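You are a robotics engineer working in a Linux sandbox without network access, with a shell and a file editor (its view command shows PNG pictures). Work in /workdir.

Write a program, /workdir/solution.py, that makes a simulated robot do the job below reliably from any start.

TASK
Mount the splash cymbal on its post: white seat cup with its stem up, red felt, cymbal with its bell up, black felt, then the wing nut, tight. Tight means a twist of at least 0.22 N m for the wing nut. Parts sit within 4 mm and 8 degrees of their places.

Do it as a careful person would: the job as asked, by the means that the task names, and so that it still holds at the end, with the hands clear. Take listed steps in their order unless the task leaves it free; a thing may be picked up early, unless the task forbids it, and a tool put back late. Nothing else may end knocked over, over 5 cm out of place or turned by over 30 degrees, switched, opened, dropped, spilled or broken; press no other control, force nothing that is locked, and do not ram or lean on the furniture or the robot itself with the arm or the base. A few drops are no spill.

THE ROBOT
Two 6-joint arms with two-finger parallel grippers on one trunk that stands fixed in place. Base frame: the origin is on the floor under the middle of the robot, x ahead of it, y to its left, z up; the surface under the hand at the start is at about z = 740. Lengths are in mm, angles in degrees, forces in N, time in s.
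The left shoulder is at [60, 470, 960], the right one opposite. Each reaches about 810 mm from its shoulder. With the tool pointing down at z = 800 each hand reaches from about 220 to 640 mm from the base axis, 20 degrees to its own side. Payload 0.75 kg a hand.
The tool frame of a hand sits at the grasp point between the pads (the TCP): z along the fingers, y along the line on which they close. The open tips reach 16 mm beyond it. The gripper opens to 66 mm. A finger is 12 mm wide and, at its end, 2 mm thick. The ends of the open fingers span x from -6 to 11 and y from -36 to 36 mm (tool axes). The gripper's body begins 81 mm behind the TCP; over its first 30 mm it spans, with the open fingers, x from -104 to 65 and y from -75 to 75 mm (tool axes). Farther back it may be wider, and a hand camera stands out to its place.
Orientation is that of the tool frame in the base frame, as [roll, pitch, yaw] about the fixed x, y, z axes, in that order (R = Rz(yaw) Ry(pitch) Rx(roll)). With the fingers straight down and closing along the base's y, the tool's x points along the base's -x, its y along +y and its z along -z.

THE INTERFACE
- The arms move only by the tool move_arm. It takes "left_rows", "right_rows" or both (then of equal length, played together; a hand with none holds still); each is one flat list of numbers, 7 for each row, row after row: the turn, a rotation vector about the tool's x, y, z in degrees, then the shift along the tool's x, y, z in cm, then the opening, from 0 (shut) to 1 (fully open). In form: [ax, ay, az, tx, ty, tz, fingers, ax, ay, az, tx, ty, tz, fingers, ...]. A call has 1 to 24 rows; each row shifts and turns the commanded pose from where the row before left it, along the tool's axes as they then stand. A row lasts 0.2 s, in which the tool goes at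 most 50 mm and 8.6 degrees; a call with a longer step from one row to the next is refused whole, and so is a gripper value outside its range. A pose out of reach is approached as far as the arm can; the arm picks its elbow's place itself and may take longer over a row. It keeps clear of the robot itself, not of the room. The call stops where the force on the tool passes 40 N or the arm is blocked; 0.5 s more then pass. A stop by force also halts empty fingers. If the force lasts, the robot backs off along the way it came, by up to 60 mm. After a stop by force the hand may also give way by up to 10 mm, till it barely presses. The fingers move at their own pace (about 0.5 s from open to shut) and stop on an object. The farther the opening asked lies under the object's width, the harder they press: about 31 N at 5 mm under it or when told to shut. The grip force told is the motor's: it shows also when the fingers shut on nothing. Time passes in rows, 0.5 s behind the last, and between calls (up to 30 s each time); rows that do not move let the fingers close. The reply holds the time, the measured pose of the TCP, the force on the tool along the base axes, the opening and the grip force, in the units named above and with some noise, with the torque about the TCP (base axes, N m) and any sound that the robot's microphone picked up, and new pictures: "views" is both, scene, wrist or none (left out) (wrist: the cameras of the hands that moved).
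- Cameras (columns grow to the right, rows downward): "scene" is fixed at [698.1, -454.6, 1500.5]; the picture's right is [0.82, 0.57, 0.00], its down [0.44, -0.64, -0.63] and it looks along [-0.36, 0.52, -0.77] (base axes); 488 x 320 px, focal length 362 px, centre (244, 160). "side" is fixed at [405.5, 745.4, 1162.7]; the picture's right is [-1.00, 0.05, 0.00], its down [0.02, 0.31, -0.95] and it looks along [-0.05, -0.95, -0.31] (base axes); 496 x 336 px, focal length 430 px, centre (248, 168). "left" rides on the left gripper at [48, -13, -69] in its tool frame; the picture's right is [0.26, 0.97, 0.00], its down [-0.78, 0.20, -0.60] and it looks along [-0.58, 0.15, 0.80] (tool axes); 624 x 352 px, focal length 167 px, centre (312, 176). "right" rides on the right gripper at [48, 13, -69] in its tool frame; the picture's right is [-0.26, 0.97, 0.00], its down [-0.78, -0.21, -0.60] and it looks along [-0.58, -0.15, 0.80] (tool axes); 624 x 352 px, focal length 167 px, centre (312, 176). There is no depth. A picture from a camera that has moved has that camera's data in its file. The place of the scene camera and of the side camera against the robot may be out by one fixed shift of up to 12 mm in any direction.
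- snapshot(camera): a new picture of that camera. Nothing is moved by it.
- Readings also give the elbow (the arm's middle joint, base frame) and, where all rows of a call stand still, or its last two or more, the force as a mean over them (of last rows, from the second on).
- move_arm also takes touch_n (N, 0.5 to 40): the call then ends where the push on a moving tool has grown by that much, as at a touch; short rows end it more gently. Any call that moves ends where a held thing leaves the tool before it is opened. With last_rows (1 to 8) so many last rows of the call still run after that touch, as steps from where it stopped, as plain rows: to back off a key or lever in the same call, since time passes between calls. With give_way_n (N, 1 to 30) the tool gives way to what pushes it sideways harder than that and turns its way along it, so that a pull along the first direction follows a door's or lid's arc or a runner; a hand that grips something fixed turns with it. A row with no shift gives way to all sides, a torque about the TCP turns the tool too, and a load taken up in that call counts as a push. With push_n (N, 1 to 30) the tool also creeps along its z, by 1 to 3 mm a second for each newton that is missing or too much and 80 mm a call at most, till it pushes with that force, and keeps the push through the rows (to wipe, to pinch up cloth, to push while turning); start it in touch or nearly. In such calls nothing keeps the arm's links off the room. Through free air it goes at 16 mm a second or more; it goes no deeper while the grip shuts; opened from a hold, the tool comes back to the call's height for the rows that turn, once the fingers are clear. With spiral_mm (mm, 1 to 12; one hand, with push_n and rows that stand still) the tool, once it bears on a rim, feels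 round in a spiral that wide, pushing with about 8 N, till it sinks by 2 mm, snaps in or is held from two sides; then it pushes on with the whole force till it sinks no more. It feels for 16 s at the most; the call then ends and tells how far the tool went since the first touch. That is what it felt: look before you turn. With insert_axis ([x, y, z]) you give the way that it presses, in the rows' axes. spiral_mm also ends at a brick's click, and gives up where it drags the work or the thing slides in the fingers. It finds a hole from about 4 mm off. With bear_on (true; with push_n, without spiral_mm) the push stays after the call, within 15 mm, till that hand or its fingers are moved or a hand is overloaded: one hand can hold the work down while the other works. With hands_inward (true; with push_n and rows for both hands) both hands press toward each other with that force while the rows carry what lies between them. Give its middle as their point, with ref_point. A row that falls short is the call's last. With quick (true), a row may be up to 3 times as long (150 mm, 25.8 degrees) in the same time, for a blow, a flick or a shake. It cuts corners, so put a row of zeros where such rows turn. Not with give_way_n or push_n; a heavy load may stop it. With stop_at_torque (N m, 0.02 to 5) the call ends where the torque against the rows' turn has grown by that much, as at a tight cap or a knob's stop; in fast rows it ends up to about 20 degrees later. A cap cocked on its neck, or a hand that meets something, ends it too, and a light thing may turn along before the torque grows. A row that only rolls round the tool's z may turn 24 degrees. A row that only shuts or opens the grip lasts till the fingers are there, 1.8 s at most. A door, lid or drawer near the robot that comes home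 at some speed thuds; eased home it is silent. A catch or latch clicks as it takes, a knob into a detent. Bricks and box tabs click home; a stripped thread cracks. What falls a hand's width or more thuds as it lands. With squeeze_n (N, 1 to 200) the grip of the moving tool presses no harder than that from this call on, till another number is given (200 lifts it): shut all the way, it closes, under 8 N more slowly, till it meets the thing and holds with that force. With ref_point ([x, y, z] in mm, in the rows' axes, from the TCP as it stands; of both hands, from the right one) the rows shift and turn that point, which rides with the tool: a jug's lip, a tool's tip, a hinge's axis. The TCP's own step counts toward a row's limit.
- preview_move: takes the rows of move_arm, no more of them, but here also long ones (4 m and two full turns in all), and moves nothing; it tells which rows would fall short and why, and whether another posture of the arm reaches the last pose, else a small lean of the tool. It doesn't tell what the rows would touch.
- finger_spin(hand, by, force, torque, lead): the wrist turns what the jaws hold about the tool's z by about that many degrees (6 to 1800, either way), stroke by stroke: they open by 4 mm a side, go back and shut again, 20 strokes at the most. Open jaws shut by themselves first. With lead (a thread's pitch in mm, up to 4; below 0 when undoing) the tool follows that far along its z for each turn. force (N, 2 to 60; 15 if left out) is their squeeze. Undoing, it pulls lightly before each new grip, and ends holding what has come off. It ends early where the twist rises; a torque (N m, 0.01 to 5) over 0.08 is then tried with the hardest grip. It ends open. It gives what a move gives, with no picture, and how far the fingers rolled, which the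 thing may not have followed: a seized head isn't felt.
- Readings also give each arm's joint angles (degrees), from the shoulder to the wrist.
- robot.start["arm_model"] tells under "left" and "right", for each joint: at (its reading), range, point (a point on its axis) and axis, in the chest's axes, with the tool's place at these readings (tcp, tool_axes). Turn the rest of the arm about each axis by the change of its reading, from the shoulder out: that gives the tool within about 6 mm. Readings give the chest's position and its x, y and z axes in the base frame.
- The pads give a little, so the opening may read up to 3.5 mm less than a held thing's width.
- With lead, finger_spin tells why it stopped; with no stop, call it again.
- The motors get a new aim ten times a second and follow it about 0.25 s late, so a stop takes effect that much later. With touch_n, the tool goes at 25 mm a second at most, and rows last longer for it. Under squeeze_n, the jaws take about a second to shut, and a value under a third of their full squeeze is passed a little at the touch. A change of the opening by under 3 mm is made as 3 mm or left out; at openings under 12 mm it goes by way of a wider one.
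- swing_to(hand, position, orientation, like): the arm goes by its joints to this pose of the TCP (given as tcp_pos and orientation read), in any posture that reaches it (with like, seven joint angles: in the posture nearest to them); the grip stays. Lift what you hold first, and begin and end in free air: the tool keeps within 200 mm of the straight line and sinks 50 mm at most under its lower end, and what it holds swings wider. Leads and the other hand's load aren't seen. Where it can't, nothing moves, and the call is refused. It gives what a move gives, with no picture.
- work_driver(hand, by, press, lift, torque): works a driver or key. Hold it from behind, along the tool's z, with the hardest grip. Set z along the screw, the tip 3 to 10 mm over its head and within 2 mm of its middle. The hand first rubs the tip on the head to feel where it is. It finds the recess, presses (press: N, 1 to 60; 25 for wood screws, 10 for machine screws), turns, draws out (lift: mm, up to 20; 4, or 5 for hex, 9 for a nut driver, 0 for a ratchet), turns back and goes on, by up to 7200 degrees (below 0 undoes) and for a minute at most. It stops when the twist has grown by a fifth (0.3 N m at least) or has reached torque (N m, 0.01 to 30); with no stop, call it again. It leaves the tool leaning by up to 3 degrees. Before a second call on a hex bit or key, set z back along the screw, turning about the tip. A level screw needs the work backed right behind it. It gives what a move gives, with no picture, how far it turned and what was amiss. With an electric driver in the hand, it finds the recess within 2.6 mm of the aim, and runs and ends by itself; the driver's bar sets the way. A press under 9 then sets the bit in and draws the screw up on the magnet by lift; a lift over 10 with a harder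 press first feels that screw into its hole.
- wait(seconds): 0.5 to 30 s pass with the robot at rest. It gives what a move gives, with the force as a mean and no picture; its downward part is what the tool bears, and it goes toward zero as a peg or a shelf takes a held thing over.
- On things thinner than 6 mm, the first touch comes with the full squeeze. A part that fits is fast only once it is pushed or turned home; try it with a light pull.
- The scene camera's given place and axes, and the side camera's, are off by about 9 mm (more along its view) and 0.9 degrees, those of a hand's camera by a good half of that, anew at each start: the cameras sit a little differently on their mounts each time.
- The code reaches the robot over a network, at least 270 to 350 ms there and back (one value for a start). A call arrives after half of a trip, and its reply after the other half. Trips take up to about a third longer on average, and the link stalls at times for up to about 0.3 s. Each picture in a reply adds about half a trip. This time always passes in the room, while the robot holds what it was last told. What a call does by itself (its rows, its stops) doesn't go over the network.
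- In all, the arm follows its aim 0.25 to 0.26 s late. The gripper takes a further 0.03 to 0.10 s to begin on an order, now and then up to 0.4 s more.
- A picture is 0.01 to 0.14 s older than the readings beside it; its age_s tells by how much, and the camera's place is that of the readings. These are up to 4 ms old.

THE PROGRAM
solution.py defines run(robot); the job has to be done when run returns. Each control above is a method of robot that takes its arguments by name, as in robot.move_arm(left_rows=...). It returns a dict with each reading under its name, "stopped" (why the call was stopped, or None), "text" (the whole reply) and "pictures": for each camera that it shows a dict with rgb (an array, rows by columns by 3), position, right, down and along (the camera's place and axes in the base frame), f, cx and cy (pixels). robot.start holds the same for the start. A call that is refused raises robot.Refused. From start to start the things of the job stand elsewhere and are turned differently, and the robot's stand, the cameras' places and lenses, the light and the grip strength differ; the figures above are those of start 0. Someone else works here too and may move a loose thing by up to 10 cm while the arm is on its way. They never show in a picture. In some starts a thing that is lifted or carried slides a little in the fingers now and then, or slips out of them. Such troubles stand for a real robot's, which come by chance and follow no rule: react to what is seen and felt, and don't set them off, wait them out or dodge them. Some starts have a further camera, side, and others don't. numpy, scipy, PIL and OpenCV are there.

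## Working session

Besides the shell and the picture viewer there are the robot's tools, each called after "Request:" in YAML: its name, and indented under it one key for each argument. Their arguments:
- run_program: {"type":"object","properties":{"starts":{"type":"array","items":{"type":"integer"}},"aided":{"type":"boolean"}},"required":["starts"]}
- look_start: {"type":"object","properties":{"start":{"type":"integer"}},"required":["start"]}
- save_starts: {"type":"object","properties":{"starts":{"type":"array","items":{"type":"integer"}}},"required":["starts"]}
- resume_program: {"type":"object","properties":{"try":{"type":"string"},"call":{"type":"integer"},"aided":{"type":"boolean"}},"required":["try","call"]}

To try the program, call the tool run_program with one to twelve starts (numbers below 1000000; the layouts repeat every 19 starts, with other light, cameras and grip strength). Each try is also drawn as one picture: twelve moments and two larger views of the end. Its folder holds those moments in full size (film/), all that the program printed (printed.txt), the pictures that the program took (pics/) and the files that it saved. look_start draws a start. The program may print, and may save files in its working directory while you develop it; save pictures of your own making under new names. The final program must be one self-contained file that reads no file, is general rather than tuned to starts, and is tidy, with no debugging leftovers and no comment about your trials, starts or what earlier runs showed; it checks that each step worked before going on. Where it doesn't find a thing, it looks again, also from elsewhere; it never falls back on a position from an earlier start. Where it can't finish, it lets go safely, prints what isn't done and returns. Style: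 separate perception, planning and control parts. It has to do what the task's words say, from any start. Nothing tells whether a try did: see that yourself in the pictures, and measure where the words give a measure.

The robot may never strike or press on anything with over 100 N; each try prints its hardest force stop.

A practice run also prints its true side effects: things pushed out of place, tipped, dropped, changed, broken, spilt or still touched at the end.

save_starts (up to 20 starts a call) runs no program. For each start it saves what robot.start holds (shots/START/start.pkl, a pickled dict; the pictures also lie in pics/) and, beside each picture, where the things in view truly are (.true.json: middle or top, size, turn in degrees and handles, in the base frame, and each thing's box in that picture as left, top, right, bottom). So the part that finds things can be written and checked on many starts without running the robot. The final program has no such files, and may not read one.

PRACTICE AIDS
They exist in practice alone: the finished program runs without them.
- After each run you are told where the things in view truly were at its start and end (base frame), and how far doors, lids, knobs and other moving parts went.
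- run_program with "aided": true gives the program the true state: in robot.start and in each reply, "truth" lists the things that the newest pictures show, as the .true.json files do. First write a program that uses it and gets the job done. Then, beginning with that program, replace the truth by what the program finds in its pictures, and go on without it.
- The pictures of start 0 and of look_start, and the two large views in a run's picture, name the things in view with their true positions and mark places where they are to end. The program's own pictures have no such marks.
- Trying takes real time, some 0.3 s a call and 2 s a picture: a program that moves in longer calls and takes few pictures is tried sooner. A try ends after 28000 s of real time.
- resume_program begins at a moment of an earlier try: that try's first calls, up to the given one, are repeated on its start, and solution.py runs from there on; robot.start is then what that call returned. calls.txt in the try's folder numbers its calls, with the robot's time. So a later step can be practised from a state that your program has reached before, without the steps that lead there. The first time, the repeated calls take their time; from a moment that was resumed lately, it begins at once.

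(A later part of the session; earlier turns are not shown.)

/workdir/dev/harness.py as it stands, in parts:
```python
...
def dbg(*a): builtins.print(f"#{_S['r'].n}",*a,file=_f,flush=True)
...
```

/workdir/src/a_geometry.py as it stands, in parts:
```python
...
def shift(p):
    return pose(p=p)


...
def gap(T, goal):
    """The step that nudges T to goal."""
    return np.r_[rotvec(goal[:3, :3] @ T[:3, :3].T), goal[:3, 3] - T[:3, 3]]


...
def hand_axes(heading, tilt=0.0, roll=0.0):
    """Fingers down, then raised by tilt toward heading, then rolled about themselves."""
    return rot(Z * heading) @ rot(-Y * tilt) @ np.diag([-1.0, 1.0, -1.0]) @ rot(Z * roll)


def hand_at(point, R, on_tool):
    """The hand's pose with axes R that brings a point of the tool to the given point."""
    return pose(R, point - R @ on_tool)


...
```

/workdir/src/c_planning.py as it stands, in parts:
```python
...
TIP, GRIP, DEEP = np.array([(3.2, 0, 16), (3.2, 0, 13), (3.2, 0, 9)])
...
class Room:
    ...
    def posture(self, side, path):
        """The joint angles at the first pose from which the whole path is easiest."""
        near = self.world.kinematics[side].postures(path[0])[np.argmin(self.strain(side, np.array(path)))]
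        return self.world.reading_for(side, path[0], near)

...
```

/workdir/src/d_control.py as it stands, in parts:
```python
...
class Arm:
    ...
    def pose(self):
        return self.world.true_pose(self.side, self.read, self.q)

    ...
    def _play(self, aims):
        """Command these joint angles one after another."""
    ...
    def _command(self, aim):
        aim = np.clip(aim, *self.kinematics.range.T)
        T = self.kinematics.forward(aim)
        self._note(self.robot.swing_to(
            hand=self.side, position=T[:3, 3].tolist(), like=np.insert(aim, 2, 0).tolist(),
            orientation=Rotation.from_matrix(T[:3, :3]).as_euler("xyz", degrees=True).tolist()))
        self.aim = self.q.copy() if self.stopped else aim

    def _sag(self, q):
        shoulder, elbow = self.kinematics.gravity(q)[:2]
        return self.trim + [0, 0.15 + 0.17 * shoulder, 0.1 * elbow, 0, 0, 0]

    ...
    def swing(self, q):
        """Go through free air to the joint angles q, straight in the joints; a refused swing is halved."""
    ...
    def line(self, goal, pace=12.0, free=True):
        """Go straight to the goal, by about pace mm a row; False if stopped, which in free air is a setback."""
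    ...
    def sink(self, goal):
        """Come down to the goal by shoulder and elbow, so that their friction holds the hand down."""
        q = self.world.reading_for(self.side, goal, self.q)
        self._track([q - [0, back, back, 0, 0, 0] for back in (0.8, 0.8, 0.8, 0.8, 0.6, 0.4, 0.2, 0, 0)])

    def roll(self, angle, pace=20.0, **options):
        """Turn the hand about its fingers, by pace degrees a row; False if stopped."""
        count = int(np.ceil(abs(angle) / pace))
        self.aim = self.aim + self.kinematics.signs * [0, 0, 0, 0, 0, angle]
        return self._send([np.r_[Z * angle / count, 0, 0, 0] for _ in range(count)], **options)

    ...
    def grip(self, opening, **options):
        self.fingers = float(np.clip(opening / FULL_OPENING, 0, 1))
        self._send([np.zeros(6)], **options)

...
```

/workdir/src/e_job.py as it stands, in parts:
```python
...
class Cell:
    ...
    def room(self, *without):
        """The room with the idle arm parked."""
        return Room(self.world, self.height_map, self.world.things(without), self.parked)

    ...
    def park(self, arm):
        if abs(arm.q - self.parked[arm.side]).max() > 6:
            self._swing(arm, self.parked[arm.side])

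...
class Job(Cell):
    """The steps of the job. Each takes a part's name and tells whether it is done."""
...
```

```bash
cd /workdir; cat src/c_planning.py; cat dev/harness.py; cat d.sh rs.sh
```

```text
# ======================================================================================
# Planning: room for the hand, and the cost of its poses
# ======================================================================================

# Points between the pads in the tool frame: at their ends, where they grip small parts, and deeper.
TIP, GRIP, DEEP = np.array([(3.2, 0, 16), (3.2, 0, 13), (3.2, 0, 9)])
HOPELESS = 80.0


def hand_points(opening):
    """Points on the fingers, and points on the gripper's body, camera and wrist."""
    depths, bulges = (0, 8, 16, 28, 40, 50, 60, 75), (2, 5.5, 9, 14, 21, 35, 42, 42)
    finger = [(x, y, 16 - depth) for depth, bulge in zip(depths, bulges)
              for x in (-1.7 - 0.36 * depth, 8 + 0.24 * depth) for y in (0, bulge)]
    rail = product((-27, -9, 9, 27), np.linspace(-76, 76, 9), (-74, -100))
    housing = product((-50, -78, -106), (-24, 0, 24), (-94, -136))
    camera = [(x, y, z) for x, z in ((44, -70), (55, -63), (66, -78), (52, -89)) for y in (-23, 0, 23)]
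    wrist = [ring(40, z, 12) for z in (-125, -150, -175, -200, -235)]
    return np.vstack(both_fingers(finger, opening)), np.vstack([*rail, *housing, *camera, *wrist])


def penalty(margin, least, ample):
    """Nothing for an ample margin, 4 for the least that is good, and steeply more below that."""
    short = np.clip((ample - margin) / (ample - least), 0, 1.6)
    return 4 * np.maximum(short ** 2, short ** 12)


class Room:
    """What a hand has to keep clear of: the height map, things (shape, pose) and the other arm."""

    def __init__(self, world, height_map, things, postures):
        self.world, self.height_map, self.things, self.postures = world, height_map, things, postures
        self.columns = []
        for shape, T in things:
            if upright(T):
                self.columns += [(T[:2, 3], max(radius, 8), T[2, 3] + top) for radius, top in shape.columns]
            else:
                corners, middle = apply(T, shape.corners), apply(T, shape.middle)[:2]
                self.columns.append((middle, norm(corners[:, :2] - middle).max(), corners[:, 2].max()))

    def furnished(self, things):
        return Room(self.world, self.height_map, self.things + things, self.postures)

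    def clearance(self, side, points):
        distance = self.height_map.clearance(points)
        x, y, z = np.moveaxis(points, -1, 0)
        for (cx, cy), radius, top in self.columns:
            beside, over = np.hypot(x - cx, y - cy) - radius, z - top
            distance = np.minimum(distance, np.maximum(beside, over))
        other = SIDES[side == "left"]
        tool, joints, _ = self.world.kinematics[other].chain(self.postures[other])
        balls = [(apply(tool, [-15, 0, -110]), 135), (tool[:3, 3], 70),
                 *((centre, 75) for centre in np.linspace(joints[4], joints[2], 4))]
        for centre, radius in balls:
            distance = np.minimum(distance, norm(points - centre) - radius)
        return distance

    def crowding(self, side, poses, opening):
        """The cost of the hand's nearness to things at the poses; only the fingers may reach the table."""
        fingers, body = hand_points(opening)
        points = np.vstack([fingers, body]) @ np.swapaxes(poses[..., :3, :3], -1, -2) + poses[..., None, :3, 3]
        clearance = self.clearance(side, points)
        return (penalty(clearance[..., :len(fingers)].min(-1), 4, 16)
                + penalty(clearance[..., len(fingers):].min(-1), 7, 30)
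                + penalty(points[..., len(fingers):, 2].min(-1) - TABLE, 7, 16))

    def strain(self, side, paths):
        """The cost to the arm of paths (..., poses, 4, 4), for either bend of its wrist."""
        arm, poses = self.world.kinematics[side], self.world.nominal(side, paths)
        q = arm.postures(poses) - self.world.joint_offsets(side)
        cost = (penalty(arm.slack(poses), 9, 36) + penalty(arm.leeway(q), 1.5, 12)
                + penalty(arm.leeway(q, slice(3, 6)), 9, 25) + penalty(abs(q[..., 4]), 10, 30))
        return cost.max(-1) + 10 * HOPELESS * (abs(np.diff(q, axis=-2)) > 100).any((-1, -2))

    def cost(self, side, paths, opening):
        cost = self.strain(side, paths).min(0)
        possible = cost < HOPELESS
        cost[possible] += self.crowding(side, paths[possible], opening).max(-1)
        return np.where(possible, cost, 100 * HOPELESS)

    def posture(self, side, path):
        """The joint angles at the first pose from which the whole path is easiest."""
        near = self.world.kinematics[side].postures(path[0])[np.argmin(self.strain(side, np.array(path)))]
        return self.world.reading_for(side, path[0], near)

    def raised(self, side, T, height):
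        """T lifted by the height and, higher up, drawn toward the shoulder to stay in reach."""
        inward = unit((self.world.kinematics[side].shoulder - T[:3, 3]) * [1, 1, 0])
        return shift(Z * height + inward * 0.25 * max(height - 60, 0)) @ T

    def route(self, side, start, goal, opening):
        """Joint angles to pass through from start to goal: the lowest way that has room to spare."""
        arm, points = self.world.kinematics[side], np.vstack([*hand_points(opening), ring(30, 30, 8)])

        def margin(q):
            at = apply(self.world.true_pose(side, arm.forward(q), q), points)
            return min(self.clearance(side, at).min(), at[:, 2].min() - TABLE - 25)

        def lifted(q, height):
            T = self.raised(side, arm.forward(q), height)
            inward = unit((arm.shoulder - T[:3, 3]) * [1, 1, 0]) * 0.5 * height
            return np.clip(arm.inverse(shift(inward) @ T, q), *(arm.range + [3, -3]).T)

        enough, ways = min(30, margin(start), margin(goal)) - 3, []
        for height in (0, 50, 110, 180, 260):
            stops = [lifted(start, height), lifted(goal, height), goal] if height else [goal]
            legs = [np.linspace(a, b, 3 + int(abs(b - a).max() / 8)) for a, b in zip([start, *stops], stops)]
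            ways.append((min(map(margin, np.vstack(legs))), stops))
            if ways[-1][0] >= enough:
                break
        return max(ways, key=lambda way: way[0])[1]

    def viewpoint(self, sides, mounts, target, distance, slopes, used=()):
        """The arm and the pose from which its camera has the target in free view, unlike the used poses."""
        options = []
        for side, slope, heading in product(sides, slopes, range(0, 360, 15)):
            R = hand_axes(heading, slope - 12)
            sight = hand_axes(heading, slope)[:, 2]
            T = hand_at(target - distance * sight, R, mounts[side][:3, 3])
            hidden = self.clearance(side, target - np.outer(np.linspace(0.4, 1, 12) * distance, sight)).min() < 0
            again = sum(norm(T[:3, 3] - before[:3, 3]) < 110 for before in used)
            options.append((self.cost(side, T[None, None], FULL_OPENING)[0] + 6 * hidden + 8 * again, side, T))
        return min(options, key=lambda option: option[0])[1:]


# ======================================================================================
# Planning: how to take a part and where to put it
# ======================================================================================

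@dataclass
class Grasp:
    """The hand's pose in the part's frame, the opening to approach with, and the part's width there."""
    side: str
    hand: np.ndarray
    opening: float
    width: float
    cost: float = 0.0


@dataclass
class Move:
    """A part goes from start to goal (its poses) in one grasp; cost includes the moves to follow."""
    cost: float
    grasp: Grasp
    start: np.ndarray
    goal: np.ndarray
    mounts: bool


SPINS = np.array([turn(Z * angle) for angle in range(0, 360, 10)])
RIGHTING = 80.0
EXTRA_MOVE = 5.0


def top_grasps(name):
    """Grasps of a standing part: the nut by its boss, the others by their rim, the cup also by its stem."""
    holds = {CUP: [(1.2, 60, 37, 0), (19, 36, 11, 4)], NUT: [(3, 45, 20, 0)]}.get(name, [(2.5, 58, 33, 0)])
    grasps = []
    for side, tilt, hold in product(SIDES, (-34, -26, -16, 0, 8, 15, 22, 28, 34, 39, 44, 49, 54, 59), holds):
        lowest, opening, width, cost = hold
        height = lowest + 3 * np.cos(np.radians(tilt)) + 4.85 * abs(np.sin(np.radians(tilt)))
        hand = hand_at(Z * height, hand_axes(0, tilt), GRIP)
        grasps.append(Grasp(side, hand, opening, width, cost + (tilt / 40) ** 2))
    return grasps


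def side_grasps(name):
    """Grasps of a lying part: square across it, which can stand it up, and others that only carry it."""
    into_part = inv(SHAPES[name].resting(TIPPED[name]))[:3, :3]
    across = (Z * 20.5, GRIP - 2 * Z, 64, 45.5) if name == NUT else (Z * 5, DEEP, 60, 36)
    by_ends = (Z * 7 + into_part[:, 2] * 2, GRIP, 32, 13)
    square, others = [], []
    for side, tilt, roll in product(SIDES, (-36, -18, 0, 18, 26, 34, 38, 42, 46), (0, 180)):
        def grasp(heading, point, on_tool, opening, width, cost):
            return Grasp(side, hand_at(point, into_part @ hand_axes(heading, tilt, roll), on_tool), opening, width, cost)

        square.append(grasp(90, *across, 0.5))
        others += [grasp(90 + skew, *across, 6.0) for skew in (-10, 10)]
        others += [grasp(skew, *by_ends, 4.0 + abs(skew) / 4) for skew in (-15, 0, 15) if name != CUP and abs(tilt) < 40]
    return square, others


def grasp_costs(room, grasps, places):
    """The cost of each grasp (first axis) at each of the part's poses."""
    return np.array([room.cost(grasp.side, (places @ grasp.hand)[..., None, :, :], grasp.opening) + grasp.cost / 2
                     for grasp in grasps])


def free_spots(room, count=8):
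    """The roomiest places on the table, well apart, for a part to be put down."""
    places = np.array([(x, y, TABLE + 6) for x in range(310, 500, 15) for y in range(-270, 330, 15)], float)
    roominess = np.minimum(*(room.clearance(side, places) for side in SIDES))
    worth = np.minimum(roominess, 110) - abs(places[:, 1]) / 8 - abs(places[:, 0] - 380) / 8 - 200 * (roominess < 50)
    spots = []
    while len(spots) < count and (not spots or worth.max() > -100):
        spots.append(places[np.argmax(worth)])
        worth[norm(places - spots[-1]) < 65] = -np.inf
    return np.array([[shift([x, y, TABLE])] for x, y, _ in spots])


def best_move(grasps, taking, starts, putting, goals, mounts=False):
    """The cheapest move, given each grasp's costs at each of the starts and at each of the goals."""
    costs = taking.min(1)[:, None] + putting.reshape(len(grasps), -1) + EXTRA_MOVE * (not mounts)
    g, goal = np.unravel_index(np.argmin(costs), costs.shape)
    return Move(costs.min(), grasps[g], starts[np.argmin(taking[g])], goals.reshape(-1, 4, 4)[goal], mounts)


def plan_part(name, place, seat, now, at_last, at_post, reserved):
    """The first move of the cheapest way from the part's place onto the post.

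    The part may first be put down elsewhere or stood up, in the room as it is now; at_last is the
    room in which it is taken for mounting, and at_post that room without the post's stack. Till then
    it has to keep out of the reserved spaces (shape, pose).
    """
    shape, tops, moves, spare = SHAPES[name], top_grasps(name), [], at_last.furnished(reserved)
    stride = len(SPINS) // 2 if name == NUT else 1
    on_post = grasp_costs(at_post, tops, seat @ SPINS)
    if upright(place):
        starts = place @ SPINS[::stride]
        overhang = penalty(spare.clearance(SIDES[0], place[:3, 3] + 20 * Z) - shape.radius, 2, 10)
        moves.append(best_move(tops, grasp_costs(at_last, tops, starts) + overhang, starts, on_post, seat @ SPINS, True))
        if moves[0].cost < EXTRA_MOVE + 2:
            return moves[0]
    standing = free_spots(spare) @ SPINS
    onward = (grasp_costs(at_last, tops, standing) + on_post.min(1)[:, None, None]).min(0)
    onward = np.min([np.roll(onward, k, 1) for k in range(0, len(SPINS), stride)], axis=0)
    if upright(place):
        putting = grasp_costs(now, tops, standing) + onward
        moves.append(best_move(tops, grasp_costs(now, tops, starts), starts, putting, standing))
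    else:
        (square, others), starts = side_grasps(name), place[None]
        leaning, lying = (standing @ shape.resting(TIPPED[name] - angle) for angle in (RIGHTING, 0))
        righting = grasp_costs(now, square, leaning) + onward
        moves.append(best_move(square, grasp_costs(now, square, starts), starts, righting, leaning))
        if moves[0].cost > 2 * EXTRA_MOVE + 2:
            grasps = sorted(square + others, key=lambda grasp: grasp_costs(now, [grasp], starts).min())[:16]
            onward = (grasp_costs(now, square, lying) + righting.min((1, 2), keepdims=True)).min(0) + EXTRA_MOVE
            putting = grasp_costs(now, grasps, lying) + onward
            moves.append(best_move(grasps, grasp_costs(now, grasps, starts), starts, putting, lying))
    return min(moves, key=lambda move: move.cost)


# ======================================================================================
# Planning: the cymbal, and the strokes on the nut
# ======================================================================================

@dataclass
class RimGrip:
    """The cymbal is pinched at its rim by a nearly level hand, one finger over it and one under."""
    side: str
    roll: float
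    taking: float
    placing: float
    cost: float = 0.0

    OPENING, RELEASE, DEPTH, PITCH, CARRY = 32.0, 48.0, 45.0, 21.0, 178.0

    def hand(self, centre, heading, radius, height, pitch=0.0):
        """The hand with its tips at this distance from the centre and this height over the table."""
        tips = np.r_[centre[:2], TABLE + height] - radius * direction(heading)
        return hand_at(tips, hand_axes(heading, 90 - pitch, self.roll), TIP)

    def held(self):
        """The cymbal's usual pose in the tool frame: it droops by the slope of its cone."""
        level = hand_axes(0, 90, self.roll)
        return pose(level.T @ rot(Y * 10.5), TIP + level.T @ [self.DEPTH - 1.5, 0, -16.5])

    def approach(self, place):
        """Poses from high beside the cymbal to the pinch."""
        rim = place[2, 3] - TABLE
        return [self.hand(place[:3, 3], self.taking, radius, rim + height, self.PITCH)
                for radius, height in ((105, 115), (100, 28), (88, 4), (self.DEPTH, 3.5))]

    def way_back(self, place):
        """The pose that holds the cymbal just off its rest, and the way out from there."""
        return [self.hand(place[:3, 3], self.taking, radius, height, 8) for radius, height in ((self.DEPTH, 68), (95, 68))]

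    def carry(self, place, post):
        ends = self.hand(place[:3, 3], self.taking, self.DEPTH, self.CARRY), \
            self.hand(post, self.placing, self.DEPTH, self.CARRY)
        return list(between(*ends, np.linspace(0, 1, 5)))

    def release(self, post):
        """Poses from the cymbal's seat outward and up."""
        return [self.hand(post, self.placing, radius, height)
                for radius, height in ((self.DEPTH, 90), (70, 90), (92, 90), (100, self.CARRY))]

    def whole_way(self, place, post):
        return self.approach(place) + self.carry(place, post) + self.release(post)

    def corridor(self, place):
        """The spaces (shape, pose) in which the hand comes close to the table."""
        space = Shape(None, [cylinder(45, 0, 40)])
        return [(space, shift(np.r_[place[:2, 3], TABLE] - radius * direction(self.taking))) for radius in (110, 160, 210)]


def plan_cymbal(place, post, room, stack, rest):
    """The best grip; room lacks the cymbal, the post's stack and the rest (lists of things)."""
    at_rest, at_post, on_the_way = room.furnished(stack), room.furnished(rest), room.furnished(stack + rest)
    options, headings = [], range(-180, 180, 5)
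    for side, roll in product(SIDES, (-90, 90)):
        grips = [RimGrip(side, roll, heading, heading) for heading in headings]
        taking = at_rest.cost(side, np.array([grip.approach(place) for grip in grips]), RimGrip.OPENING)
        placing = at_post.cost(side, np.array([grip.release(post) for grip in grips]), RimGrip.RELEASE)
        for i, j in product(np.argsort(taking)[:6], np.argsort(placing)[:6]):
            grip = RimGrip(side, roll, headings[i], headings[j])
            grip.cost = (taking[i] + placing[j] + room.strain(side, np.array(grip.whole_way(place, post))).min()
                         + on_the_way.crowding(side, np.array(grip.carry(place, post)), 2).max()
                         + abs(wrap(grip.taking - grip.placing)) / 90)
            options.append(grip)
    return min(options, key=lambda grip: grip.cost)


@dataclass
class Fork:
    """The fingers stand on either side of the nut's boss and push its wings round as the hand rolls."""
    side: str
    heading: float
    tilt: float

    # The roll by which the fingers are past the wings when they touch them, and that at a stroke's end.
    CONTACT, LAST_ROLL = 42.0, 155.0

    @property
    def opening(self):
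        return 23.5 + 11 * np.sin(np.radians(self.tilt))

    def hand(self, nut, roll, lift=0.0):
        """The hand that rolls about the top of the boss of the nut (its pose), with its tips near the nut's foot."""
        depth = (11 - self.opening / 2 * np.sin(np.radians(self.tilt))) / np.cos(np.radians(self.tilt))
        return hand_at(nut[:3, 3] + Z * (14 + lift), hand_axes(self.heading, self.tilt, roll), Z * (TIP[2] - depth))

    def roll(self, T):
        """The roll at which the hand's x axis lies along that of the pose T."""
        return heading_of(T[:3, 0] @ hand_axes(self.heading, self.tilt))

    def first_roll(self, nut):
        """The roll at which the fingers can close in just behind the wings."""
        return self.LAST_ROLL - 210 + wrap(self.roll(nut) + 10 - self.LAST_ROLL + 210, 180)

    def sweep(self, nut):
        return [self.hand(nut, 0, 45)] + [self.hand(nut, roll) for roll in (0, -75, -145, -75, 0, 75, self.LAST_ROLL)]


def plan_forks(nut, room):
    """The most upright fork for each arm that reaches the nut, the better one first."""
    options = []
    for side in SIDES:
        heading = heading_of(nut[:3, 3] - room.world.kinematics[side].shoulder)
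        forks = [Fork(side, heading, tilt) for tilt in range(0, 42)]
        costs = room.cost(side, np.array([fork.sweep(nut) for fork in forks]), FULL_OPENING) + np.arange(42) / 2
        options.append((costs.min(), forks[np.argmin(costs)]))
    options.sort(key=lambda option: option[0])
    return [fork for cost, fork in options if cost < options[0][0] + 10]


# ---- dev harness
import pickle, builtins, traceback, os, zlib, base64
np.set_printoptions(precision=1,suppress=True,linewidth=220)
_f=open('dev.txt','w'); _S={}
def dbg(*a): builtins.print(f"#{_S['r'].n}",*a,file=_f,flush=True)
def print(*a): builtins.print(*a); dbg('PRINT',*a)
TN={'seat cup':CUP,'red cymbal felt':RED,'black cymbal felt':BLACK,'splash cymbal':CYMBAL,'wing nut':NUT}
VIEWS=[]; SAGS=[]; CHECK={}; RESUME=None
class Spy:
    def __init__(s,robot): s.r=robot; s.start=robot.start; s.Refused=robot.Refused; s.n=0; s.t=0; s.truth={}; s.calls=[]; s._tr(robot.start)
    def _tr(s,r):
        for t in r.get('truth') or []: s.truth[TN.get(t['name'],t['name'])]=dict(t,n=s.n)
    def __getattr__(s,name):
        def f(**k):
            try: r=getattr(s.r,name)(**k)
            except s.Refused as e: dbg('REFUSED',name,str(e)[:200]); raise
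            s.n+=1; s.t=r.get('t',s.t); s._tr(r); s.last=r
            s.calls.append((name,k,{a:b for a,b in r.items() if a!='pictures'}))
            extra=[l[:150] for l in r.get('text','').split('\n') if l and not l.startswith(('left_','right_','t:','chest','picture','left joints','right joints','stops so far','stopped in'))]
            if name!='snapshot' and (extra or r.get('stopped')): dbg('  !',name,(r.get('stopped') or '')[:90],*extra)
            return r
        return f
def tru(name):
    t=_S['r'].truth.get(name)
    return '' if t is None or t['n']!=_S['r'].n else f"true {np.array(t['centre']).astype(int)} y{t['yaw']:.0f} t{t['tilt']:.0f} z{t['foot_top_z'][0]-TABLE:.0f}"
def dp(name,T): return f"{apply(T,SHAPES[name].middle)} y{heading_of(T[:3,0]):.0f} t{angle_between(T[:3,2],Z):.0f}"
def hook(owner,name,after=None,before=None):
    old=getattr(owner,name) if owner else globals()[name]
    def new(*a,**k):
        if before: before(*a,**k)
        r=old(*a,**k)
        if after: after(r,*a,**k)
        return r
    setattr(owner,name,new) if owner else globals().__setitem__(name,new)
def _pack(e):
    v=e.pop('v',None)
    if v: e.update(side=v.side,read=v.read,q=v.q,opening=v.opening,mount=v.mount,pose=v.pose,f=v.f,centre=v.centre,jpg=cv2.imencode('.jpg',v.rgb.astype(np.uint8)[...,::-1],[cv2.IMWRITE_JPEG_QUALITY,97,cv2.IMWRITE_JPEG_SAMPLING_FACTOR,cv2.IMWRITE_JPEG_SAMPLING_FACTOR_444])[1])
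def _view(v,arm):
    if VIEWS and len(VIEWS)>12: _pack(VIEWS[-1])
    VIEWS.append(dict(n=_S['r'].n,v=v,fits=[],truth=dict(_S['r'].truth)))
hook(Arm,'photograph',_view)
def _obs(there,W,v):
    e=[e for e in VIEWS if e.get('v') is v][0]; e.update(things={n:W.place(n) for n in W.attitudes},there=dict(there),on=set(W.on_post))
    dbg('  look',v.side[0],v.tool[:3,3].round(),'corr',gap(_S['T0'],v.tool)[3:],''.join({CYMBAL:'y'}.get(k,k[0] if k!=CUP else 'c').upper() if x else {CYMBAL:'y'}.get(k,k[0] if k!=CUP else 'c') for k,x in there.items()))
hook(World,'observe',_obs,lambda W,v:_S.update(T0=W.aim(v).tool))
def _fit(name,T): VIEWS[-1]['fits'].append((name,T))
hook(World,'find',lambda r,W,n,*a,**k: dbg('find',n,r and dp(n,W.place(n)),tru(n)))
hook(None,'rest_match',lambda r,p,n,*a: _S.__setitem__('sc',_S.get('sc',[])+[r and round(float(r.score),2)]))
hook(World,'match',lambda r,W,n,*a: (dbg('match',n,_S['sc'],r and dp(n,r.pose),tru(n)),r and _fit(n,r.pose)),lambda *a:_S.update(sc=[]))
hook(None,'fit_in_hand',lambda r,v,sh,E,o: (lambda n:(dbg('  hand',n,f'{r[1]:.2f}','d',gap(inv(v.tool)@E,inv(v.tool)@r[0]),dp(n,r[0]),tru(n),'op',v.opening),_fit(n,r[0])))(_S['j'].load.name))
hook(None,'fit_cymbal',lambda r,v,E,o: (dbg('  cymbal',f'{r[1]:.2f}','d',gap(E,r[0]),dp(CYMBAL,r[0]),tru(CYMBAL)),_fit(CYMBAL,r[0])))
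hook(None,'find_on_post',lambda r,n,v,s,o: (dbg('  onpost',n,r and f'{r.score:.2f} {gap(s,r.pose)[3:]} y{heading_of(r.pose[:3,0]):.0f} t{angle_between(r.pose[:3,2],Z):.0f}',tru(n)),r and _fit(n,r.pose)))
def _plan(m,name,*a):
    T=m.start@m.grasp.hand; G=m.goal@m.grasp.hand
    dbg('PLAN',name,m.grasp.side,f"{m.cost:.0f} w{m.grasp.width} t{angle_between(T[:3,2],-Z):.0f} h{heading_of(T[:3,2]):.0f} at {m.start[:2,3]} ->",'post' if m.mounts else (m.goal[:2,3],'up' if upright(m.goal) else 'lie'),f"t{angle_between(G[:3,2],-Z):.0f} h{heading_of(G[:3,2]):.0f}")
hook(None,'plan_part',_plan)
hook(None,'plan_cymbal',lambda g,*a: dbg('PLAN cymbal',g.side,g.roll,g.taking,g.placing,round(g.cost))); hook(None,'plan_forks',lambda g,*a: dbg('PLAN forks',[(f.side,f.tilt,round(f.heading)) for f in g]))
def _line(r,a,goal,pace=12,free=True):
    m=gap(goal,a.pose)
    if not free or norm(m[3:])>4: dbg('  move',a.side[0],'' if free else 'contact',a.pose[:3,3],'miss',m,'F',np.array(_S['r'].last[a.side+'_contact_force']))
hook(Arm,'line',_line)
hook(Arm,'roll',lambda r,a,ang,pace=20,**k: k and _S['rolls'].append(f"{_S['fork'].roll(a.pose):.0f}:{a.twist:.2f}{'' if r else '!'}"))
hook(Job,'stroke',lambda r,j,a,f,nut: dbg('  stroke',a.side[0],r,f"from {f.first_roll(nut):.0f}",*_S['rolls'],'off',gap(f.hand(nut,0),a.pose)[3:]),lambda j,a,f,nut:_S.update(fork=f,rolls=[]))
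hook(Arm,'settle',lambda r,a,g,*x: norm(_S['m'])>1.5 and dbg('  settle',_S['m'],gap(g,a.pose)[3:]),lambda a,g,*x:_S.update(m=gap(g,a.pose)[3:]))
hook(Arm,'grip',lambda r,a,o,**k: o==0 and dbg('  grip',a.opening))
hook(Arm,'seek',lambda r,a,*x: dbg('  seek',a.pose[:3,3]))
hook(Job,'__init__',lambda r,j,robot:_S.update(j=j))
hook(Room,'route',lambda r,*a: len(r)>1 and dbg('  route',len(r)))
def _check(j,name,step):
    w=j.world
    if _S['r'].n not in CHECK: dbg('STEP',name,getattr(step,'__name__',''))
    CHECK[_S['r'].n]=pickle.dumps(dict(world={k:v for k,v in vars(w).items() if k!='kinematics'},heights=j.height_map.heights.astype(np.int16),
        arms={s:{k:v for k,v in vars(a).items() if k not in('robot','world','kinematics')} for s,a in j.arms.items()},
        job={k:v for k,v in vars(j).items() if k in('last_at','tight')},reserved=[T for _,T in j.reserved],model=_S['model'],n=_S['r'].n))
hook(Job,'persist',None,_check); hook(None,'plan_forks',None,lambda *a:_check(_S['j'],'turn',None))
def _resume(robot,c):
    robot.n=c['n']; robot.start={'chest position':[0,0,960],'arm_model':c['model']}
    def init(a,r,side,world): a.robot,a.world,a.kinematics=r,world,world.kinematics[side]; a.trim=a.lead=np.zeros(6); vars(a).update(c['arms'][side]); a.target=a.q
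    Arm.__init__=init
    def survey(j):
        vars(j.world).update(c['world']); vars(j).update(c['job']); j.reserved=[(Shape(None,[cylinder(45,0,40)]),T) for T in c.get('reserved',[])]; j.height_map.heights=c['heights'].astype(float); j.height_map.carve([],[])
    Job.survey=survey; Job.find_all=lambda j,v:None; cw=Job.clear_way; Job.clear_way=lambda j:(setattr(Job,"clear_way",cw), None if j.world.on_post else cw(j))
_run=run
def run(robot):
    robot=_S['r']=Spy(robot)
    if RESUME: _resume(robot,pickle.loads(zlib.decompress(base64.b64decode(RESUME))))
    _S['model']=robot.start['arm_model']
    try: _run(robot)
    except Exception: dbg(traceback.format_exc()); builtins.print('CRASH',traceback.format_exc()[-300:])
    finally:
        dbg('END t',robot.t); j=_S['j']
        for e in VIEWS: _pack(e)
        pickle.dump(dict(views=VIEWS,calls=robot.calls,model=_S['model'],state=j.world.state,cov=j.world.covariance,heights=j.height_map.heights,sags=SAGS,check=CHECK),open('log.pkl','wb'))
#!/bin/bash
# compact dev log of the newest run (or the given one)
r=${1:+$(ls -d /workdir/runs/*$1 | tail -1)}; r=${r:-$(ls -d /workdir/runs/* | tail -1)}; sed 's/  */ /g; s/\[ /[/g; s/ \]/]/g; s/\. / /g; s/\.\]/]/g; s/; the commanded pose.*//' $r/dev.txt
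#!/bin/bash
# usage: rs.sh RUN CALL [extra files]: build solution.py that resumes from the checkpoint
cd /workdir; r=$1; n=$2; shift 2; ./mk.sh "$@"; python - $r $n <<'P'
import pickle,sys,zlib,base64
C=pickle.load(open(f'/workdir/runs/{sys.argv[1]}/log.pkl','rb'))['check']
open('/workdir/solution.py','a').write('\nRESUME=%r\n'%base64.b64encode(zlib.compress(C[int(sys.argv[2])])))
P
```

```bash
cd /workdir; cat mk.sh; cat src/a_geometry.py | sed -n 1,205p
```

```text
#!/bin/bash
# usage: mk.sh [extra files]; "final" leaves out the harness
cd /workdir; if [ "$1" = final ]; then cat src/[a-e]*.py > solution.py; else cat src/[a-e]*.py dev/harness.py "$@" > solution.py; fi; python -m py_compile solution.py && rm -rf __pycache__
"""Mount a splash cymbal on its post: seat cup, red felt, cymbal, black felt, wing nut.

Parts of this file, in order: geometry, perception, planning, control, the job.
Lengths are in mm and angles in degrees; a pose is a 4 x 4 matrix.
"""
from collections import namedtuple
from contextlib import suppress
from copy import copy
from dataclasses import dataclass
from functools import cached_property
from itertools import product

import cv2
import numpy as np
from scipy.ndimage import distance_transform_edt
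from scipy.spatial import ConvexHull
from scipy.spatial.transform import Rotation

# ======================================================================================
# Geometry
# ======================================================================================

X, Y, Z = np.eye(3)
SIDES = ("left", "right")
TABLE = 740.0
FULL_OPENING = 66.0


def norm(v):
    return np.linalg.norm(v, axis=-1)


def unit(v):
    v = np.asarray(v, float)
    return v / (norm(v)[..., None] + 1e-12)


def wrap(angle, period=360.0):
    return (angle + period / 2) % period - period / 2


def rot(vector):
    return cv2.Rodrigues(np.radians(np.asarray(vector, float)))[0]


def rotvec(R):
    return Rotation.from_matrix(R).as_rotvec(degrees=True)


def pose(R=np.eye(3), p=(0, 0, 0)):
    T = np.eye(4)
    T[:3, :3], T[:3, 3] = R, p
    return T


def shift(p):
    return pose(p=p)


def inv(T):
    return pose(T[:3, :3].T, -T[:3, :3].T @ T[:3, 3])


def apply(T, points):
    return np.asarray(points, float) @ T[:3, :3].T + T[:3, 3]


def turn(vector):
    return pose(rot(vector))


def turn_about(point, vector):
    R = rot(vector)
    return pose(R, point - R @ point)


def nudge(T, step):
    """T turned about its own origin by step[:3] and shifted by step[3:], in the outer axes."""
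    return pose(rot(step[:3]) @ T[:3, :3], T[:3, 3] + step[3:])


def gap(T, goal):
    """The step that nudges T to goal."""
    return np.r_[rotvec(goal[:3, :3] @ T[:3, :3].T), goal[:3, 3] - T[:3, 3]]


def between(start, goal, shares):
    """Poses on the straight way from start to goal."""
    step = gap(start, goal)
    return np.array([nudge(start, step * share) for share in shares])


def heading_of(v):
    return np.degrees(np.arctan2(v[1], v[0]))


def direction(heading):
    return rot(Z * heading) @ X


def angle_between(a, b):
    return np.degrees(np.arccos(np.clip(unit(a) @ unit(b), -1, 1)))


def grid(reach, step, axes):
    """Shifts along the given axes, up to reach either way."""
    steps = np.arange(-np.ceil(reach / step), np.ceil(reach / step) + 1) * step
    return np.stack(np.meshgrid(*[steps] * len(axes)), -1).reshape(-1, len(axes)) @ np.array(axes)


def ring(radius, z=0.0, count=48):
    angles = np.arange(count) * 2 * np.pi / count
    return np.c_[radius * np.cos(angles), radius * np.sin(angles), np.full(count, float(z))]


def along_loop(corners, spacing):
    """Evenly spaced points round a closed polygon, and its direction at each."""
    sides = np.roll(corners, -1, 0) - corners
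    ends = np.cumsum(norm(sides))
    count = max(8, int(ends[-1] / spacing))
    at = (np.arange(count) + 0.5) * ends[-1] / count
    side = np.searchsorted(ends, at)
    tangents = unit(sides[side])
    return corners[side] + sides[side] - (ends[side] - at)[:, None] * tangents, tangents


def hand_axes(heading, tilt=0.0, roll=0.0):
    """Fingers down, then raised by tilt toward heading, then rolled about themselves."""
    return rot(Z * heading) @ rot(-Y * tilt) @ np.diag([-1.0, 1.0, -1.0]) @ rot(Z * roll)


def hand_at(point, R, on_tool):
    """The hand's pose with axes R that brings a point of the tool to the given point."""
    return pose(R, point - R @ on_tool)


class Kinematics:
    """One arm: waist, shoulder, elbow and a spherical wrist, as the robot's model gives them."""

    JOINTS = [0, 1, 3, 4, 5, 6]

    def __init__(self, model, chest):
        pick = lambda key: np.array(model[key], float)[self.JOINTS]
        self.at, self.range = pick("at"), pick("range")
        self.points, self.axes = pick("point") + chest, unit(pick("axis"))
        R = Rotation.from_matrix(np.transpose(model["tool_axes"])).as_matrix()
        self.tool = pose(R, np.add(model["tcp"], chest))
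        self.shoulder, elbow, wrist = self.points[[1, 2, 4]]
        self.upper, self.fore = norm(elbow - self.shoulder), norm(wrist - elbow)
        self.wrist_in_tool = apply(inv(self.tool), wrist)
        pitch = np.cross(Z, wrist - self.shoulder)
        self.signs = np.sign((self.axes * [Z, pitch, pitch, wrist - elbow, pitch, R[:, 2]]).sum(1))
        self.zero = self.at - self.signs * self._angles(self.tool, np.sign(self.at[4]))

    def chain(self, q):
        """The tool's pose, and a point and the direction of each joint's axis."""
        T, points, axes = np.eye(4), [], []
        for point, axis, angle in zip(self.points, self.axes, q - self.at):
            points.append(apply(T, point))
            axes.append(T[:3, :3] @ axis)
            T = T @ turn_about(point, axis * angle)
        return T @ self.tool, np.array(points), np.array(axes)

    def forward(self, q):
        return self.chain(q)[0]

    def gravity(self, q):
        """The torques of the arm's weight about shoulder, elbow, forearm and wrist, in N m."""
        tool, points, axes = self.chain(q)
        centres = [points[1:3].mean(0), 0.7 * points[2] + 0.3 * points[4], 0.3 * points[2] + 0.7 * points[4],
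                   apply(tool, [-8, 0, -110])]
        arms = ((centres - points[1:5, None]) * np.cross(axes[1:5], Z)[:, None]).sum(2)
        return np.triu(arms) @ [8, 4, 4, 8] / 1000

    def _wrist(self, T):
        return T[..., :3, :3] @ self.wrist_in_tool + T[..., :3, 3] - self.shoulder

    def slack(self, T):
        """How much farther the wrist could go from the shoulder."""
        return self.upper + self.fore - norm(self._wrist(T))

    def _angles(self, T, bend):
        w = self._wrist(T)
        a, b, d = self.upper, self.fore, np.minimum(norm(w), self.upper + self.fore)
        heading, rise = np.arctan2(w[..., 1], w[..., 0]), np.arctan2(w[..., 2], norm(w[..., :2]))
        upper = rise + np.arccos(np.clip((a * a + d * d - b * b) / (2 * a * d), -1, 1))
        fore = rise - np.arccos(np.clip((b * b + d * d - a * a) / (2 * b * d), -1, 1))
        along = np.stack([np.cos(heading) * np.cos(fore), np.sin(heading) * np.cos(fore), np.sin(fore)], -1)
        across = unit(np.cross(Z, w))
        M = np.stack([along, across, np.cross(along, across)], -2) @ T[..., :3, :3]
        roll = np.arctan2(bend * M[..., 1, 2], -bend * M[..., 2, 2])
        pitch = bend * np.arccos(np.clip(M[..., 0, 2], -1, 1))
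        spin = np.arctan2(bend * M[..., 0, 1], -bend * M[..., 0, 0])
        return np.degrees(np.stack([heading, -upper, upper - fore, roll, pitch, spin], -1))

    def postures(self, T):
        """The joint angles for poses T with the wrist bent either way; they may exceed the joints' range."""
        return wrap(self.zero + self.signs * np.stack([self._angles(T, 1), self._angles(T, -1)]))

    def inverse(self, T, near):
        return min(near + wrap(self.postures(T) - near), key=lambda q: abs(q - near).sum())

    def leeway(self, q, joints=slice(None)):
        """How far the joints are from their ends."""
        return np.minimum(q - self.range[:, 0], self.range[:, 1] - q)[..., joints].min(-1)
```

```bash
cd /workdir; cat > dev/x_fric.py <<'E'

def _run(robot):
    job=Job(robot); a=job.arms['left']; room=job.room()
    job.park(job.arms['right'])
    T=hand_at(np.array([510.,50,900]),hand_axes(-43,18,0),TIP)
    a.swing(room.posture('left',[shift(60*Z)@T])); a.line(shift(30*Z)@T)
    def rep(tag):
        f=np.array(robot.last['left_contact_force'])
        dbg(tag,'aim-q',np.array2string(a.aim+a._sag(a.q)-a.q,precision=2),'q',np.array2string(a.q[1:3],precision=2),'z %.1f'%a.pose[2,3],'F',f, 't',robot.t)
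    rep('start')
    for s in [0.4]*6+[-0.4]*14+[0.4]*14:
        a._play([a.aim+[0,s,0,0,0,0]]); rep('step %.1f'%s)
    for k in range(3):
        a.sink(shift(30*Z)@T); rep('sink'); dbg('   miss',gap(shift(30*Z)@T,a.pose)[3:])
    for h in (12,20,30,45):
        a.line(shift((30+h)*Z)@T,6); rep('up %d'%h); dbg('   miss',gap(shift((30+h)*Z)@T,a.pose)[3:])
        a.line(shift(30*Z)@T,4); rep('down'); dbg('   miss',gap(shift(30*Z)@T,a.pose)[3:])
        a.roll(90); rep('roll'); a.roll(-90); rep('roll')
E
./mk.sh dev/x_fric.py
```

```text
(no output)
```

Request:
run_program:
  starts: [10]

```text
start 10: the program ran to its end; ended at 84 s after 56 calls; force stops 0; side effects: none; picture: runs/035_start10/film.png
truly, at the start (base frame, mm): seat cup middle [475.0, -29.0, 756.0], turned -168.0 degrees; red cymbal felt middle [437.0, -123.0, 746.0], turned 44.0 degrees; splash cymbal middle [386.0, 237.0, 794.0], turned -105.0 degrees; black cymbal felt middle [518.0, -148.0, 746.0], turned -63.0 degrees; wing nut middle [357.0, -26.0, 750.0], turned 26.0 degrees; cymbal rest middle [386.0, 237.0, 775.0], turned -105.0 degrees; brass base plate middle [450.0, -365.0, 761.0], turned -90.0 degrees; pickup cover middle [555.0, -365.0, 748.0], turned -93.0 degrees
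truly, at the end (base frame, mm): seat cup middle [475.0, -29.0, 756.0], turned -168.0 degrees; red cymbal felt middle [437.0, -123.0, 746.0], turned 44.0 degrees; splash cymbal middle [386.0, 237.0, 794.0], turned -105.0 degrees; black cymbal felt middle [518.0, -148.0, 746.0], turned -63.0 degrees; wing nut middle [357.0, -26.0, 750.0], turned 26.0 degrees; cymbal rest middle [386.0, 237.0, 775.0], turned -105.0 degrees; amplifier leaflet middle [696.0, 270.0, 873.0], turned 90.0 degrees; white spacer middle [430.0, -505.0, 747.0], turned -90.0 degrees; brass base plate middle [450.0, -365.0, 761.0], turned -90.0 degrees; pickup leaflet middle [724.0, -280.0, 873.0], turned -90.0 degrees; pickup cover middle [555.0, -365.0, 748.0], turned -93.0 degrees; power tube middle [915.0, -27.0, 794.0], turned 90.0 degrees
```

```bash
cd /workdir; ./d.sh | cut -c1-150
```

```text
#3 start aim-q [-0.06 -1.21 0.89 -0.16 -0.65 -0.03] q [44.2 44.75] z 949.2 F [6.3 -6.6 0.5] t 5.5
#4 step 0.4 aim-q [-0.05 -0.77 0.18 0.04 -0.18 -0.08] q [44.16 45.46] z 945.7 F [-2 1.9 -1.7] t 6.6
#5 step 0.4 aim-q [-0.07 -0.4 0.37 0.05 -0.43 -0.1] q [44.19 45.27] z 946.2 F [-2.6 1.5 -2] t 7.7
#6 step 0.4 aim-q [-0.05 0.08 0.26 -0.06 -0.32 -0.05] q [44.11 45.38] z 946.6 F [-3.8 2.4 -2.6] t 8.8
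#7 step 0.4 aim-q [-0.05 0.52 0.22 -0.06 -0.1 -0.06] q [44.07 45.42] z 946.9 F [-2.9 2.9 -0.3] t 9.9
#8 step 0.4 aim-q [-0.04 0.84 0.38 -0.06 -0.09 -0.04] q [44.15 45.25] z 947.1 F [-1.4 1.3 0.3] t 11.0
#9 step 0.4 aim-q [-0.05 1.09 0.32 -0.06 -0.38 -0.05] q [44.3 45.32] z 944.8 F [-3.9 3.8 -1.7] t 12.1
#10 step -0.4 aim-q [-0.02 0.47 0.64 -0.07 -0.67 -0.02] q [44.53 45] z 944.1 F [-3.9 2.5 -0.2] t 13.2
#11 step -0.4 aim-q [-0.01 0.12 0.51 -0.07 -0.4 -0.01] q [44.47 45.12] z 944.2 F [3.1 -3.3 1] t 14.3
#12 step -0.4 aim-q [-0.02 -0.29 0.51 -0.07 -0.59 -0.02] q [44.48 45.13] z 943.9 F [-1.5 1.8 -0.4] t 15.4
#13 step -0.4 aim-q [-0.02 -0.62 0.38 0.14 -0.23 -0.09] q [44.41 45.25] z 944.2 F [4.8 -4.5 0.1] t 16.5
#14 step -0.4 aim-q [-0.01 -0.93 0.09 -0.07 0.18 -0.01] q [44.32 45.55] z 943.7 F [6 -6.8 1.6] t 17.8
#15 step -0.4 aim-q [-0.01 -1.39 0.3 -0.07 -0.47 -0.01] q [44.38 45.34] z 943.7 F [0.1 0.8 -2.2] t 18.8
#16 step -0.4 aim-q [0 -1.35 0.29 0.03 -0.11 -0.03] q [43.94 45.34] z 948.8 F [6 -5.4 0.4] t 19.9
#17 step -0.4 aim-q [0 -1.68 0.28 -0.08 -0.17 0] q [43.87 45.36] z 949.4 F [1.2 -1.1 -1.3] t 21.0
#18 step -0.4 aim-q [-0.03 -1.1 0.14 0.1 -0.02 0.01] q [42.88 45.5] z 959.3 F [6.4 -5.4 1.1] t 22.0
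#19 step -0.4 aim-q [-0.04 -1.1 -0.14 0.04 0.16 -0.08] q [42.48 45.78] z 962.0 F [4.2 -3.9 1] t 23.1
#20 step -0.4 aim-q [0 -1.6 0.42 -0.08 -0.61 0] q [42.57 45.22] z 963.7 F [-0.8 1.4 -2.1] t 24.2
#21 step -0.4 aim-q [0.01 -1.56 0.29 0.09 -0.32 0.05] q [42.13 45.35] z 967.9 F [2.3 -2.7 -1.5] t 25.3
#22 step -0.4 aim-q [-0.04 -1.39 0.32 -0.07 -0.32 -0.04] q [41.56 45.32] z 974.2 F [3.7 -3.8 -0.4] t 26.3
#23 step -0.4 aim-q [-0.02 -1.54 0.31 -0.01 -0.57 0.06] q [41.3 45.33] z 976.6 F [2.5 -2.6 -1.2] t 27.4
#24 step 0.4 aim-q [-0.04 -1 0.12 0.03 -0.01 -0.08] q [41.16 45.52] z 977.5 F [6.1 -6.1 1.5] t 28.5
#25 step 0.4 aim-q [-0.04 -0.55 -0.2 -0.07 0.26 -0.05] q [41.11 45.84] z 976.3 F [1.9 -1.7 -1.2] t 29.6
#26 step 0.4 aim-q [-0.04 -0.14 -0.16 -0.07 0 -0.04] q [41.1 45.8] z 976.4 F [-2.8 2.8 -2.7] t 30.7
#27 step 0.4 aim-q [0 0.28 -0.4 -0.19 0.42 0.03] q [41.08 46.04] z 975.6 F [4.6 -3.9 1.4] t 31.8
#28 step 0.4 aim-q [-0 0.68 -0.4 -0.19 0.23 0.03] q [41.08 46.04] z 975.3 F [-0.6 0.3 -0.2] t 32.9
#29 step 0.4 aim-q [0.01 1.07 -0.14 -0.19 -0.12 0.04] q [41.1 45.78] z 976.4 F [-5.4 5.7 -1.9] t 34.1
#30 step 0.4 aim-q [-0.01 1.34 -0.13 -0.19 0.29 0.02] q [41.22 45.77] z 975.7 F [-2.2 1.7 -0.5] t 35.4
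#31 step 0.4 aim-q [0 1.5 -0.17 -0.19 0.19 0.03] q [41.47 45.81] z 972.6 F [-1.5 1.7 0.1] t 36.5
#32 step 0.4 aim-q [0.02 1.09 -0.01 -0.19 -0.26 0.05] q [42.28 45.65] z 964.4 F [-5.9 5.5 -1.9] t 37.5
#33 step 0.4 aim-q [-0.01 1.25 0.18 -0.18 -0.21 0.02] q [42.52 45.46] z 963.1 F [-3.2 1.7 0.6] t 38.6
#34 step 0.4 aim-q [0.03 1.12 0.17 -0.2 -0.07 0.07] q [43.06 45.47] z 957.5 F [-4.7 4.4 -0.6] t 39.7
#35 step 0.4 aim-q [0.02 1.04 0.21 -0.19 -0.23 0.05] q [43.54 45.43] z 952.4 F [-4 4.5 -1.2] t 40.9
#36 step 0.4 aim-q [0.02 0.92 0.33 -0.19 -0.32 0.05] q [44.07 45.3] z 947.4 F [-5.1 5.1 -1.9] t 42.0
#37 step 0.4 aim-q [0.02 1.27 0.33 -0.19 0.02 0.05] q [44.12 45.3] z 947.3 F [-0.4 1.3 0.3] t 43.2
#38 sink aim-q [0.11 1.39 0.21 -0.16 0.17 0.26] q [44.14 45.43] z 945.9 F [0.1 -0.2 1.6] t 45.9
#38 miss [-1.2 0.2 -0.3]
#39 sink aim-q [-0.06 1.07 0.8 0.04 -0.22 0.05] q [44.46 44.83] z 946.2 F [-0.5 0.9 0.1] t 48.6
#39 miss [1.2 -0.1 -0]
#40 sink aim-q [-0.02 1.42 0.1 -0.02 0.14 0.19] q [44.11 45.53] z 946.1 F [1.3 -2.2 1.5] t 51.2
#40 miss [0.1 -0.2 -0.1]
#41 up 12 aim-q [-0 0.63 0.7 0.16 -0.46 -0.02] q [45.03 41.51] z 957.8 F [-0.8 1 0.3] t 53.0
#41 miss [0.5 -1.1 -0.4]
#42 down aim-q [-0.25 -1.56 0.96 0.36 -0.68 -0.44] q [44.55 44.67] z 945.9 F [6.2 -6.7 1.8] t 54.5
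#42 miss [-0.1 -0.4 -0.3]
#43 roll aim-q [-0.1 -1.28 0.36 0.01 0.03 -0.25] q [44.26 45.27] z 946.0 F [6.3 -6.8 0.7] t 56.5
#44 roll aim-q [-0.13 -1.21 0.45 0.13 -0.51 0.31] q [44.2 45.18] z 946.6 F [-1.4 1.4 -2.5] t 58.5
#45 up 20 aim-q [0.02 0.69 0.56 -0.18 -0.48 0.19] q [45.17 39.75] z 965.5 F [-6.8 6.1 -1.9] t 60.2
#45 miss [0.6 -0.2 -0.7]
#46 down aim-q [0.22 -1.73 1.65 -0.11 -1.09 0.12] q [44.73 43.98] z 947.9 F [5.8 -6.2 1.1] t 62.1
#46 miss [1.3 -0.1 1.7]
#47 roll aim-q [0.04 -1.27 0.33 0.14 -0.16 -0.35] q [44.25 45.3] z 945.8 F [0.4 0.5 0.1] t 64.0
#48 roll aim-q [0.04 -1.26 0.74 0.03 -0.55 0.58] q [44.25 44.9] z 947.8 F [-2.6 0.6 -1] t 66.0
#49 up 30 aim-q [-0.13 0.88 0.39 0.02 -0.4 0.19] q [45.38 37.26] z 976.6 F [-6.7 5.8 -2] t 67.9
#49 miss [-0 -0.3 0.4]
#50 down aim-q [0.06 -1.5 0.92 -0.16 -0.69 -0.02] q [44.49 44.72] z 946.2 F [6.1 -6.4 1.5] t 70.4
#50 miss [0.7 0.7 -0]
#51 roll aim-q [0.07 -1.41 0.83 -0.1 -0.41 -0.54] q [44.39 44.8] z 947.1 F [6 -6.1 1.6] t 72.3
#52 roll aim-q [0.02 -1.23 0.55 0.04 -0.39 0.55] q [44.22 45.08] z 947.1 F [-0.4 0 -0.5] t 74.2
#53 up 45 aim-q [0.09 0.8 0.39 -0.01 -0.41 0.29] q [46.51 32.42] z 990.6 F [-5.5 5.2 -1.5] t 76.9
#53 miss [-0.9 -1 -0.6]
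#54 down aim-q [-0.09 -1.52 1.3 0.01 -0.84 0.14] q [44.51 44.34] z 948.2 F [5.4 -6.1 0.8] t 80.2
#54 miss [0.9 -0.1 2]
#55 roll aim-q [0.02 -1.14 0.41 -0.04 -0.46 -0.62] q [44.12 45.22] z 947.3 F [2.7 -2.1 -1.1] t 82.1
#56 roll aim-q [0.03 -1.04 0.87 -0.16 -0.71 0.41] q [44.02 44.77] z 950.9 F [3 -2.3 1.2] t 84.1
#56 END t 84.1
```

```bash
cd /workdir; cat > dev/x_fric.py <<'E'

def _run(robot):
    job=Job(robot); a=job.arms['left']; room=job.room()
    job.park(job.arms['right'])
    T=hand_at(np.array([510.,100,900]),hand_axes(-40,11,0),TIP)
    a.swing(room.posture('left',[shift(60*Z)@T])); a.line(shift(30*Z)@T)
    def rep(tag):
        return '%.1f/%.1f'%tuple((a.aim+a._sag(a.q)-a.q)[1:3])
    L=[]
    for s in [0.5]*8+[-0.5]*14+[0.5]*12:
        a._play([a.aim+[0,s,0,0,0,0]]); L.append(rep(''))
    dbg(*L)
    L=[]
    for k in range(3):
        a.sink(shift(30*Z)@T); L+=[rep('sink'),gap(shift(30*Z)@T,a.pose)[3:]]
        a.grip(24); L+=[rep('sink'),'%.1f'%gap(shift(30*Z)@T,a.pose)[5]]
        a.roll(90,8); L+=[rep('sink'),'%.1f'%gap(shift(30*Z)@T,a.pose)[5]]
        a.grip(66); a.roll(-90); L+=[rep('sink'),'%.1f'%gap(shift(30*Z)@T,a.pose)[5],'\n']
    dbg(*L)
    for k in range(3):
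        a.aim=a.q.copy(); a._command(a.q); L=[rep(''),'%.1f'%gap(shift(30*Z)@T,a.pose)[5]]
        a.sink(shift(30*Z)@T); L+=[rep('sink'),gap(shift(30*Z)@T,a.pose)[3:]]
        dbg(*L)
E
./mk.sh dev/x_fric.py
```

```text
(no output)
```

Request:
run_program:
  starts: [1]
  aided: true

```text
start 1: the program ran to its end; ended at 86 s after 58 calls; force stops 0; side effects: none; picture: runs/036_start1/film.png
truly, at the start (base frame, mm): seat cup middle [379.0, 36.0, 756.0], turned 58.0 degrees; red cymbal felt middle [463.0, 203.0, 746.0], turned -75.0 degrees; splash cymbal middle [469.0, 321.0, 794.0], turned -111.0 degrees; black cymbal felt middle [352.0, -152.0, 746.0], turned -17.0 degrees; wing nut middle [506.0, -117.0, 750.0], turned -67.0 degrees; cymbal rest middle [469.0, 321.0, 775.0], turned -111.0 degrees; amplifier leaflet middle [696.0, 320.0, 873.0], turned 90.0 degrees; brass base plate middle [450.0, -315.0, 761.0], turned -90.0 degrees
truly, at the end (base frame, mm): seat cup middle [379.0, 36.0, 756.0], turned 58.0 degrees; red cymbal felt middle [463.0, 203.0, 746.0], turned -75.0 degrees; splash cymbal middle [469.0, 321.0, 794.0], turned -111.0 degrees; black cymbal felt middle [352.0, -152.0, 746.0], turned -17.0 degrees; wing nut middle [506.0, -117.0, 750.0], turned -67.0 degrees; cymbal rest middle [469.0, 321.0, 775.0], turned -111.0 degrees; amplifier leaflet middle [696.0, 320.0, 873.0], turned 90.0 degrees; white spacer middle [430.0, -455.0, 747.0], turned -90.0 degrees; brass base plate middle [450.0, -315.0, 761.0], turned -90.0 degrees; pickup leaflet middle [724.0, -230.0, 873.0], turned -90.0 degrees; pickup cover middle [555.0, -315.0, 748.0], turned -93.0 degrees; power tube middle [915.0, 23.0,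 794.0], turned 90.0 degrees
```

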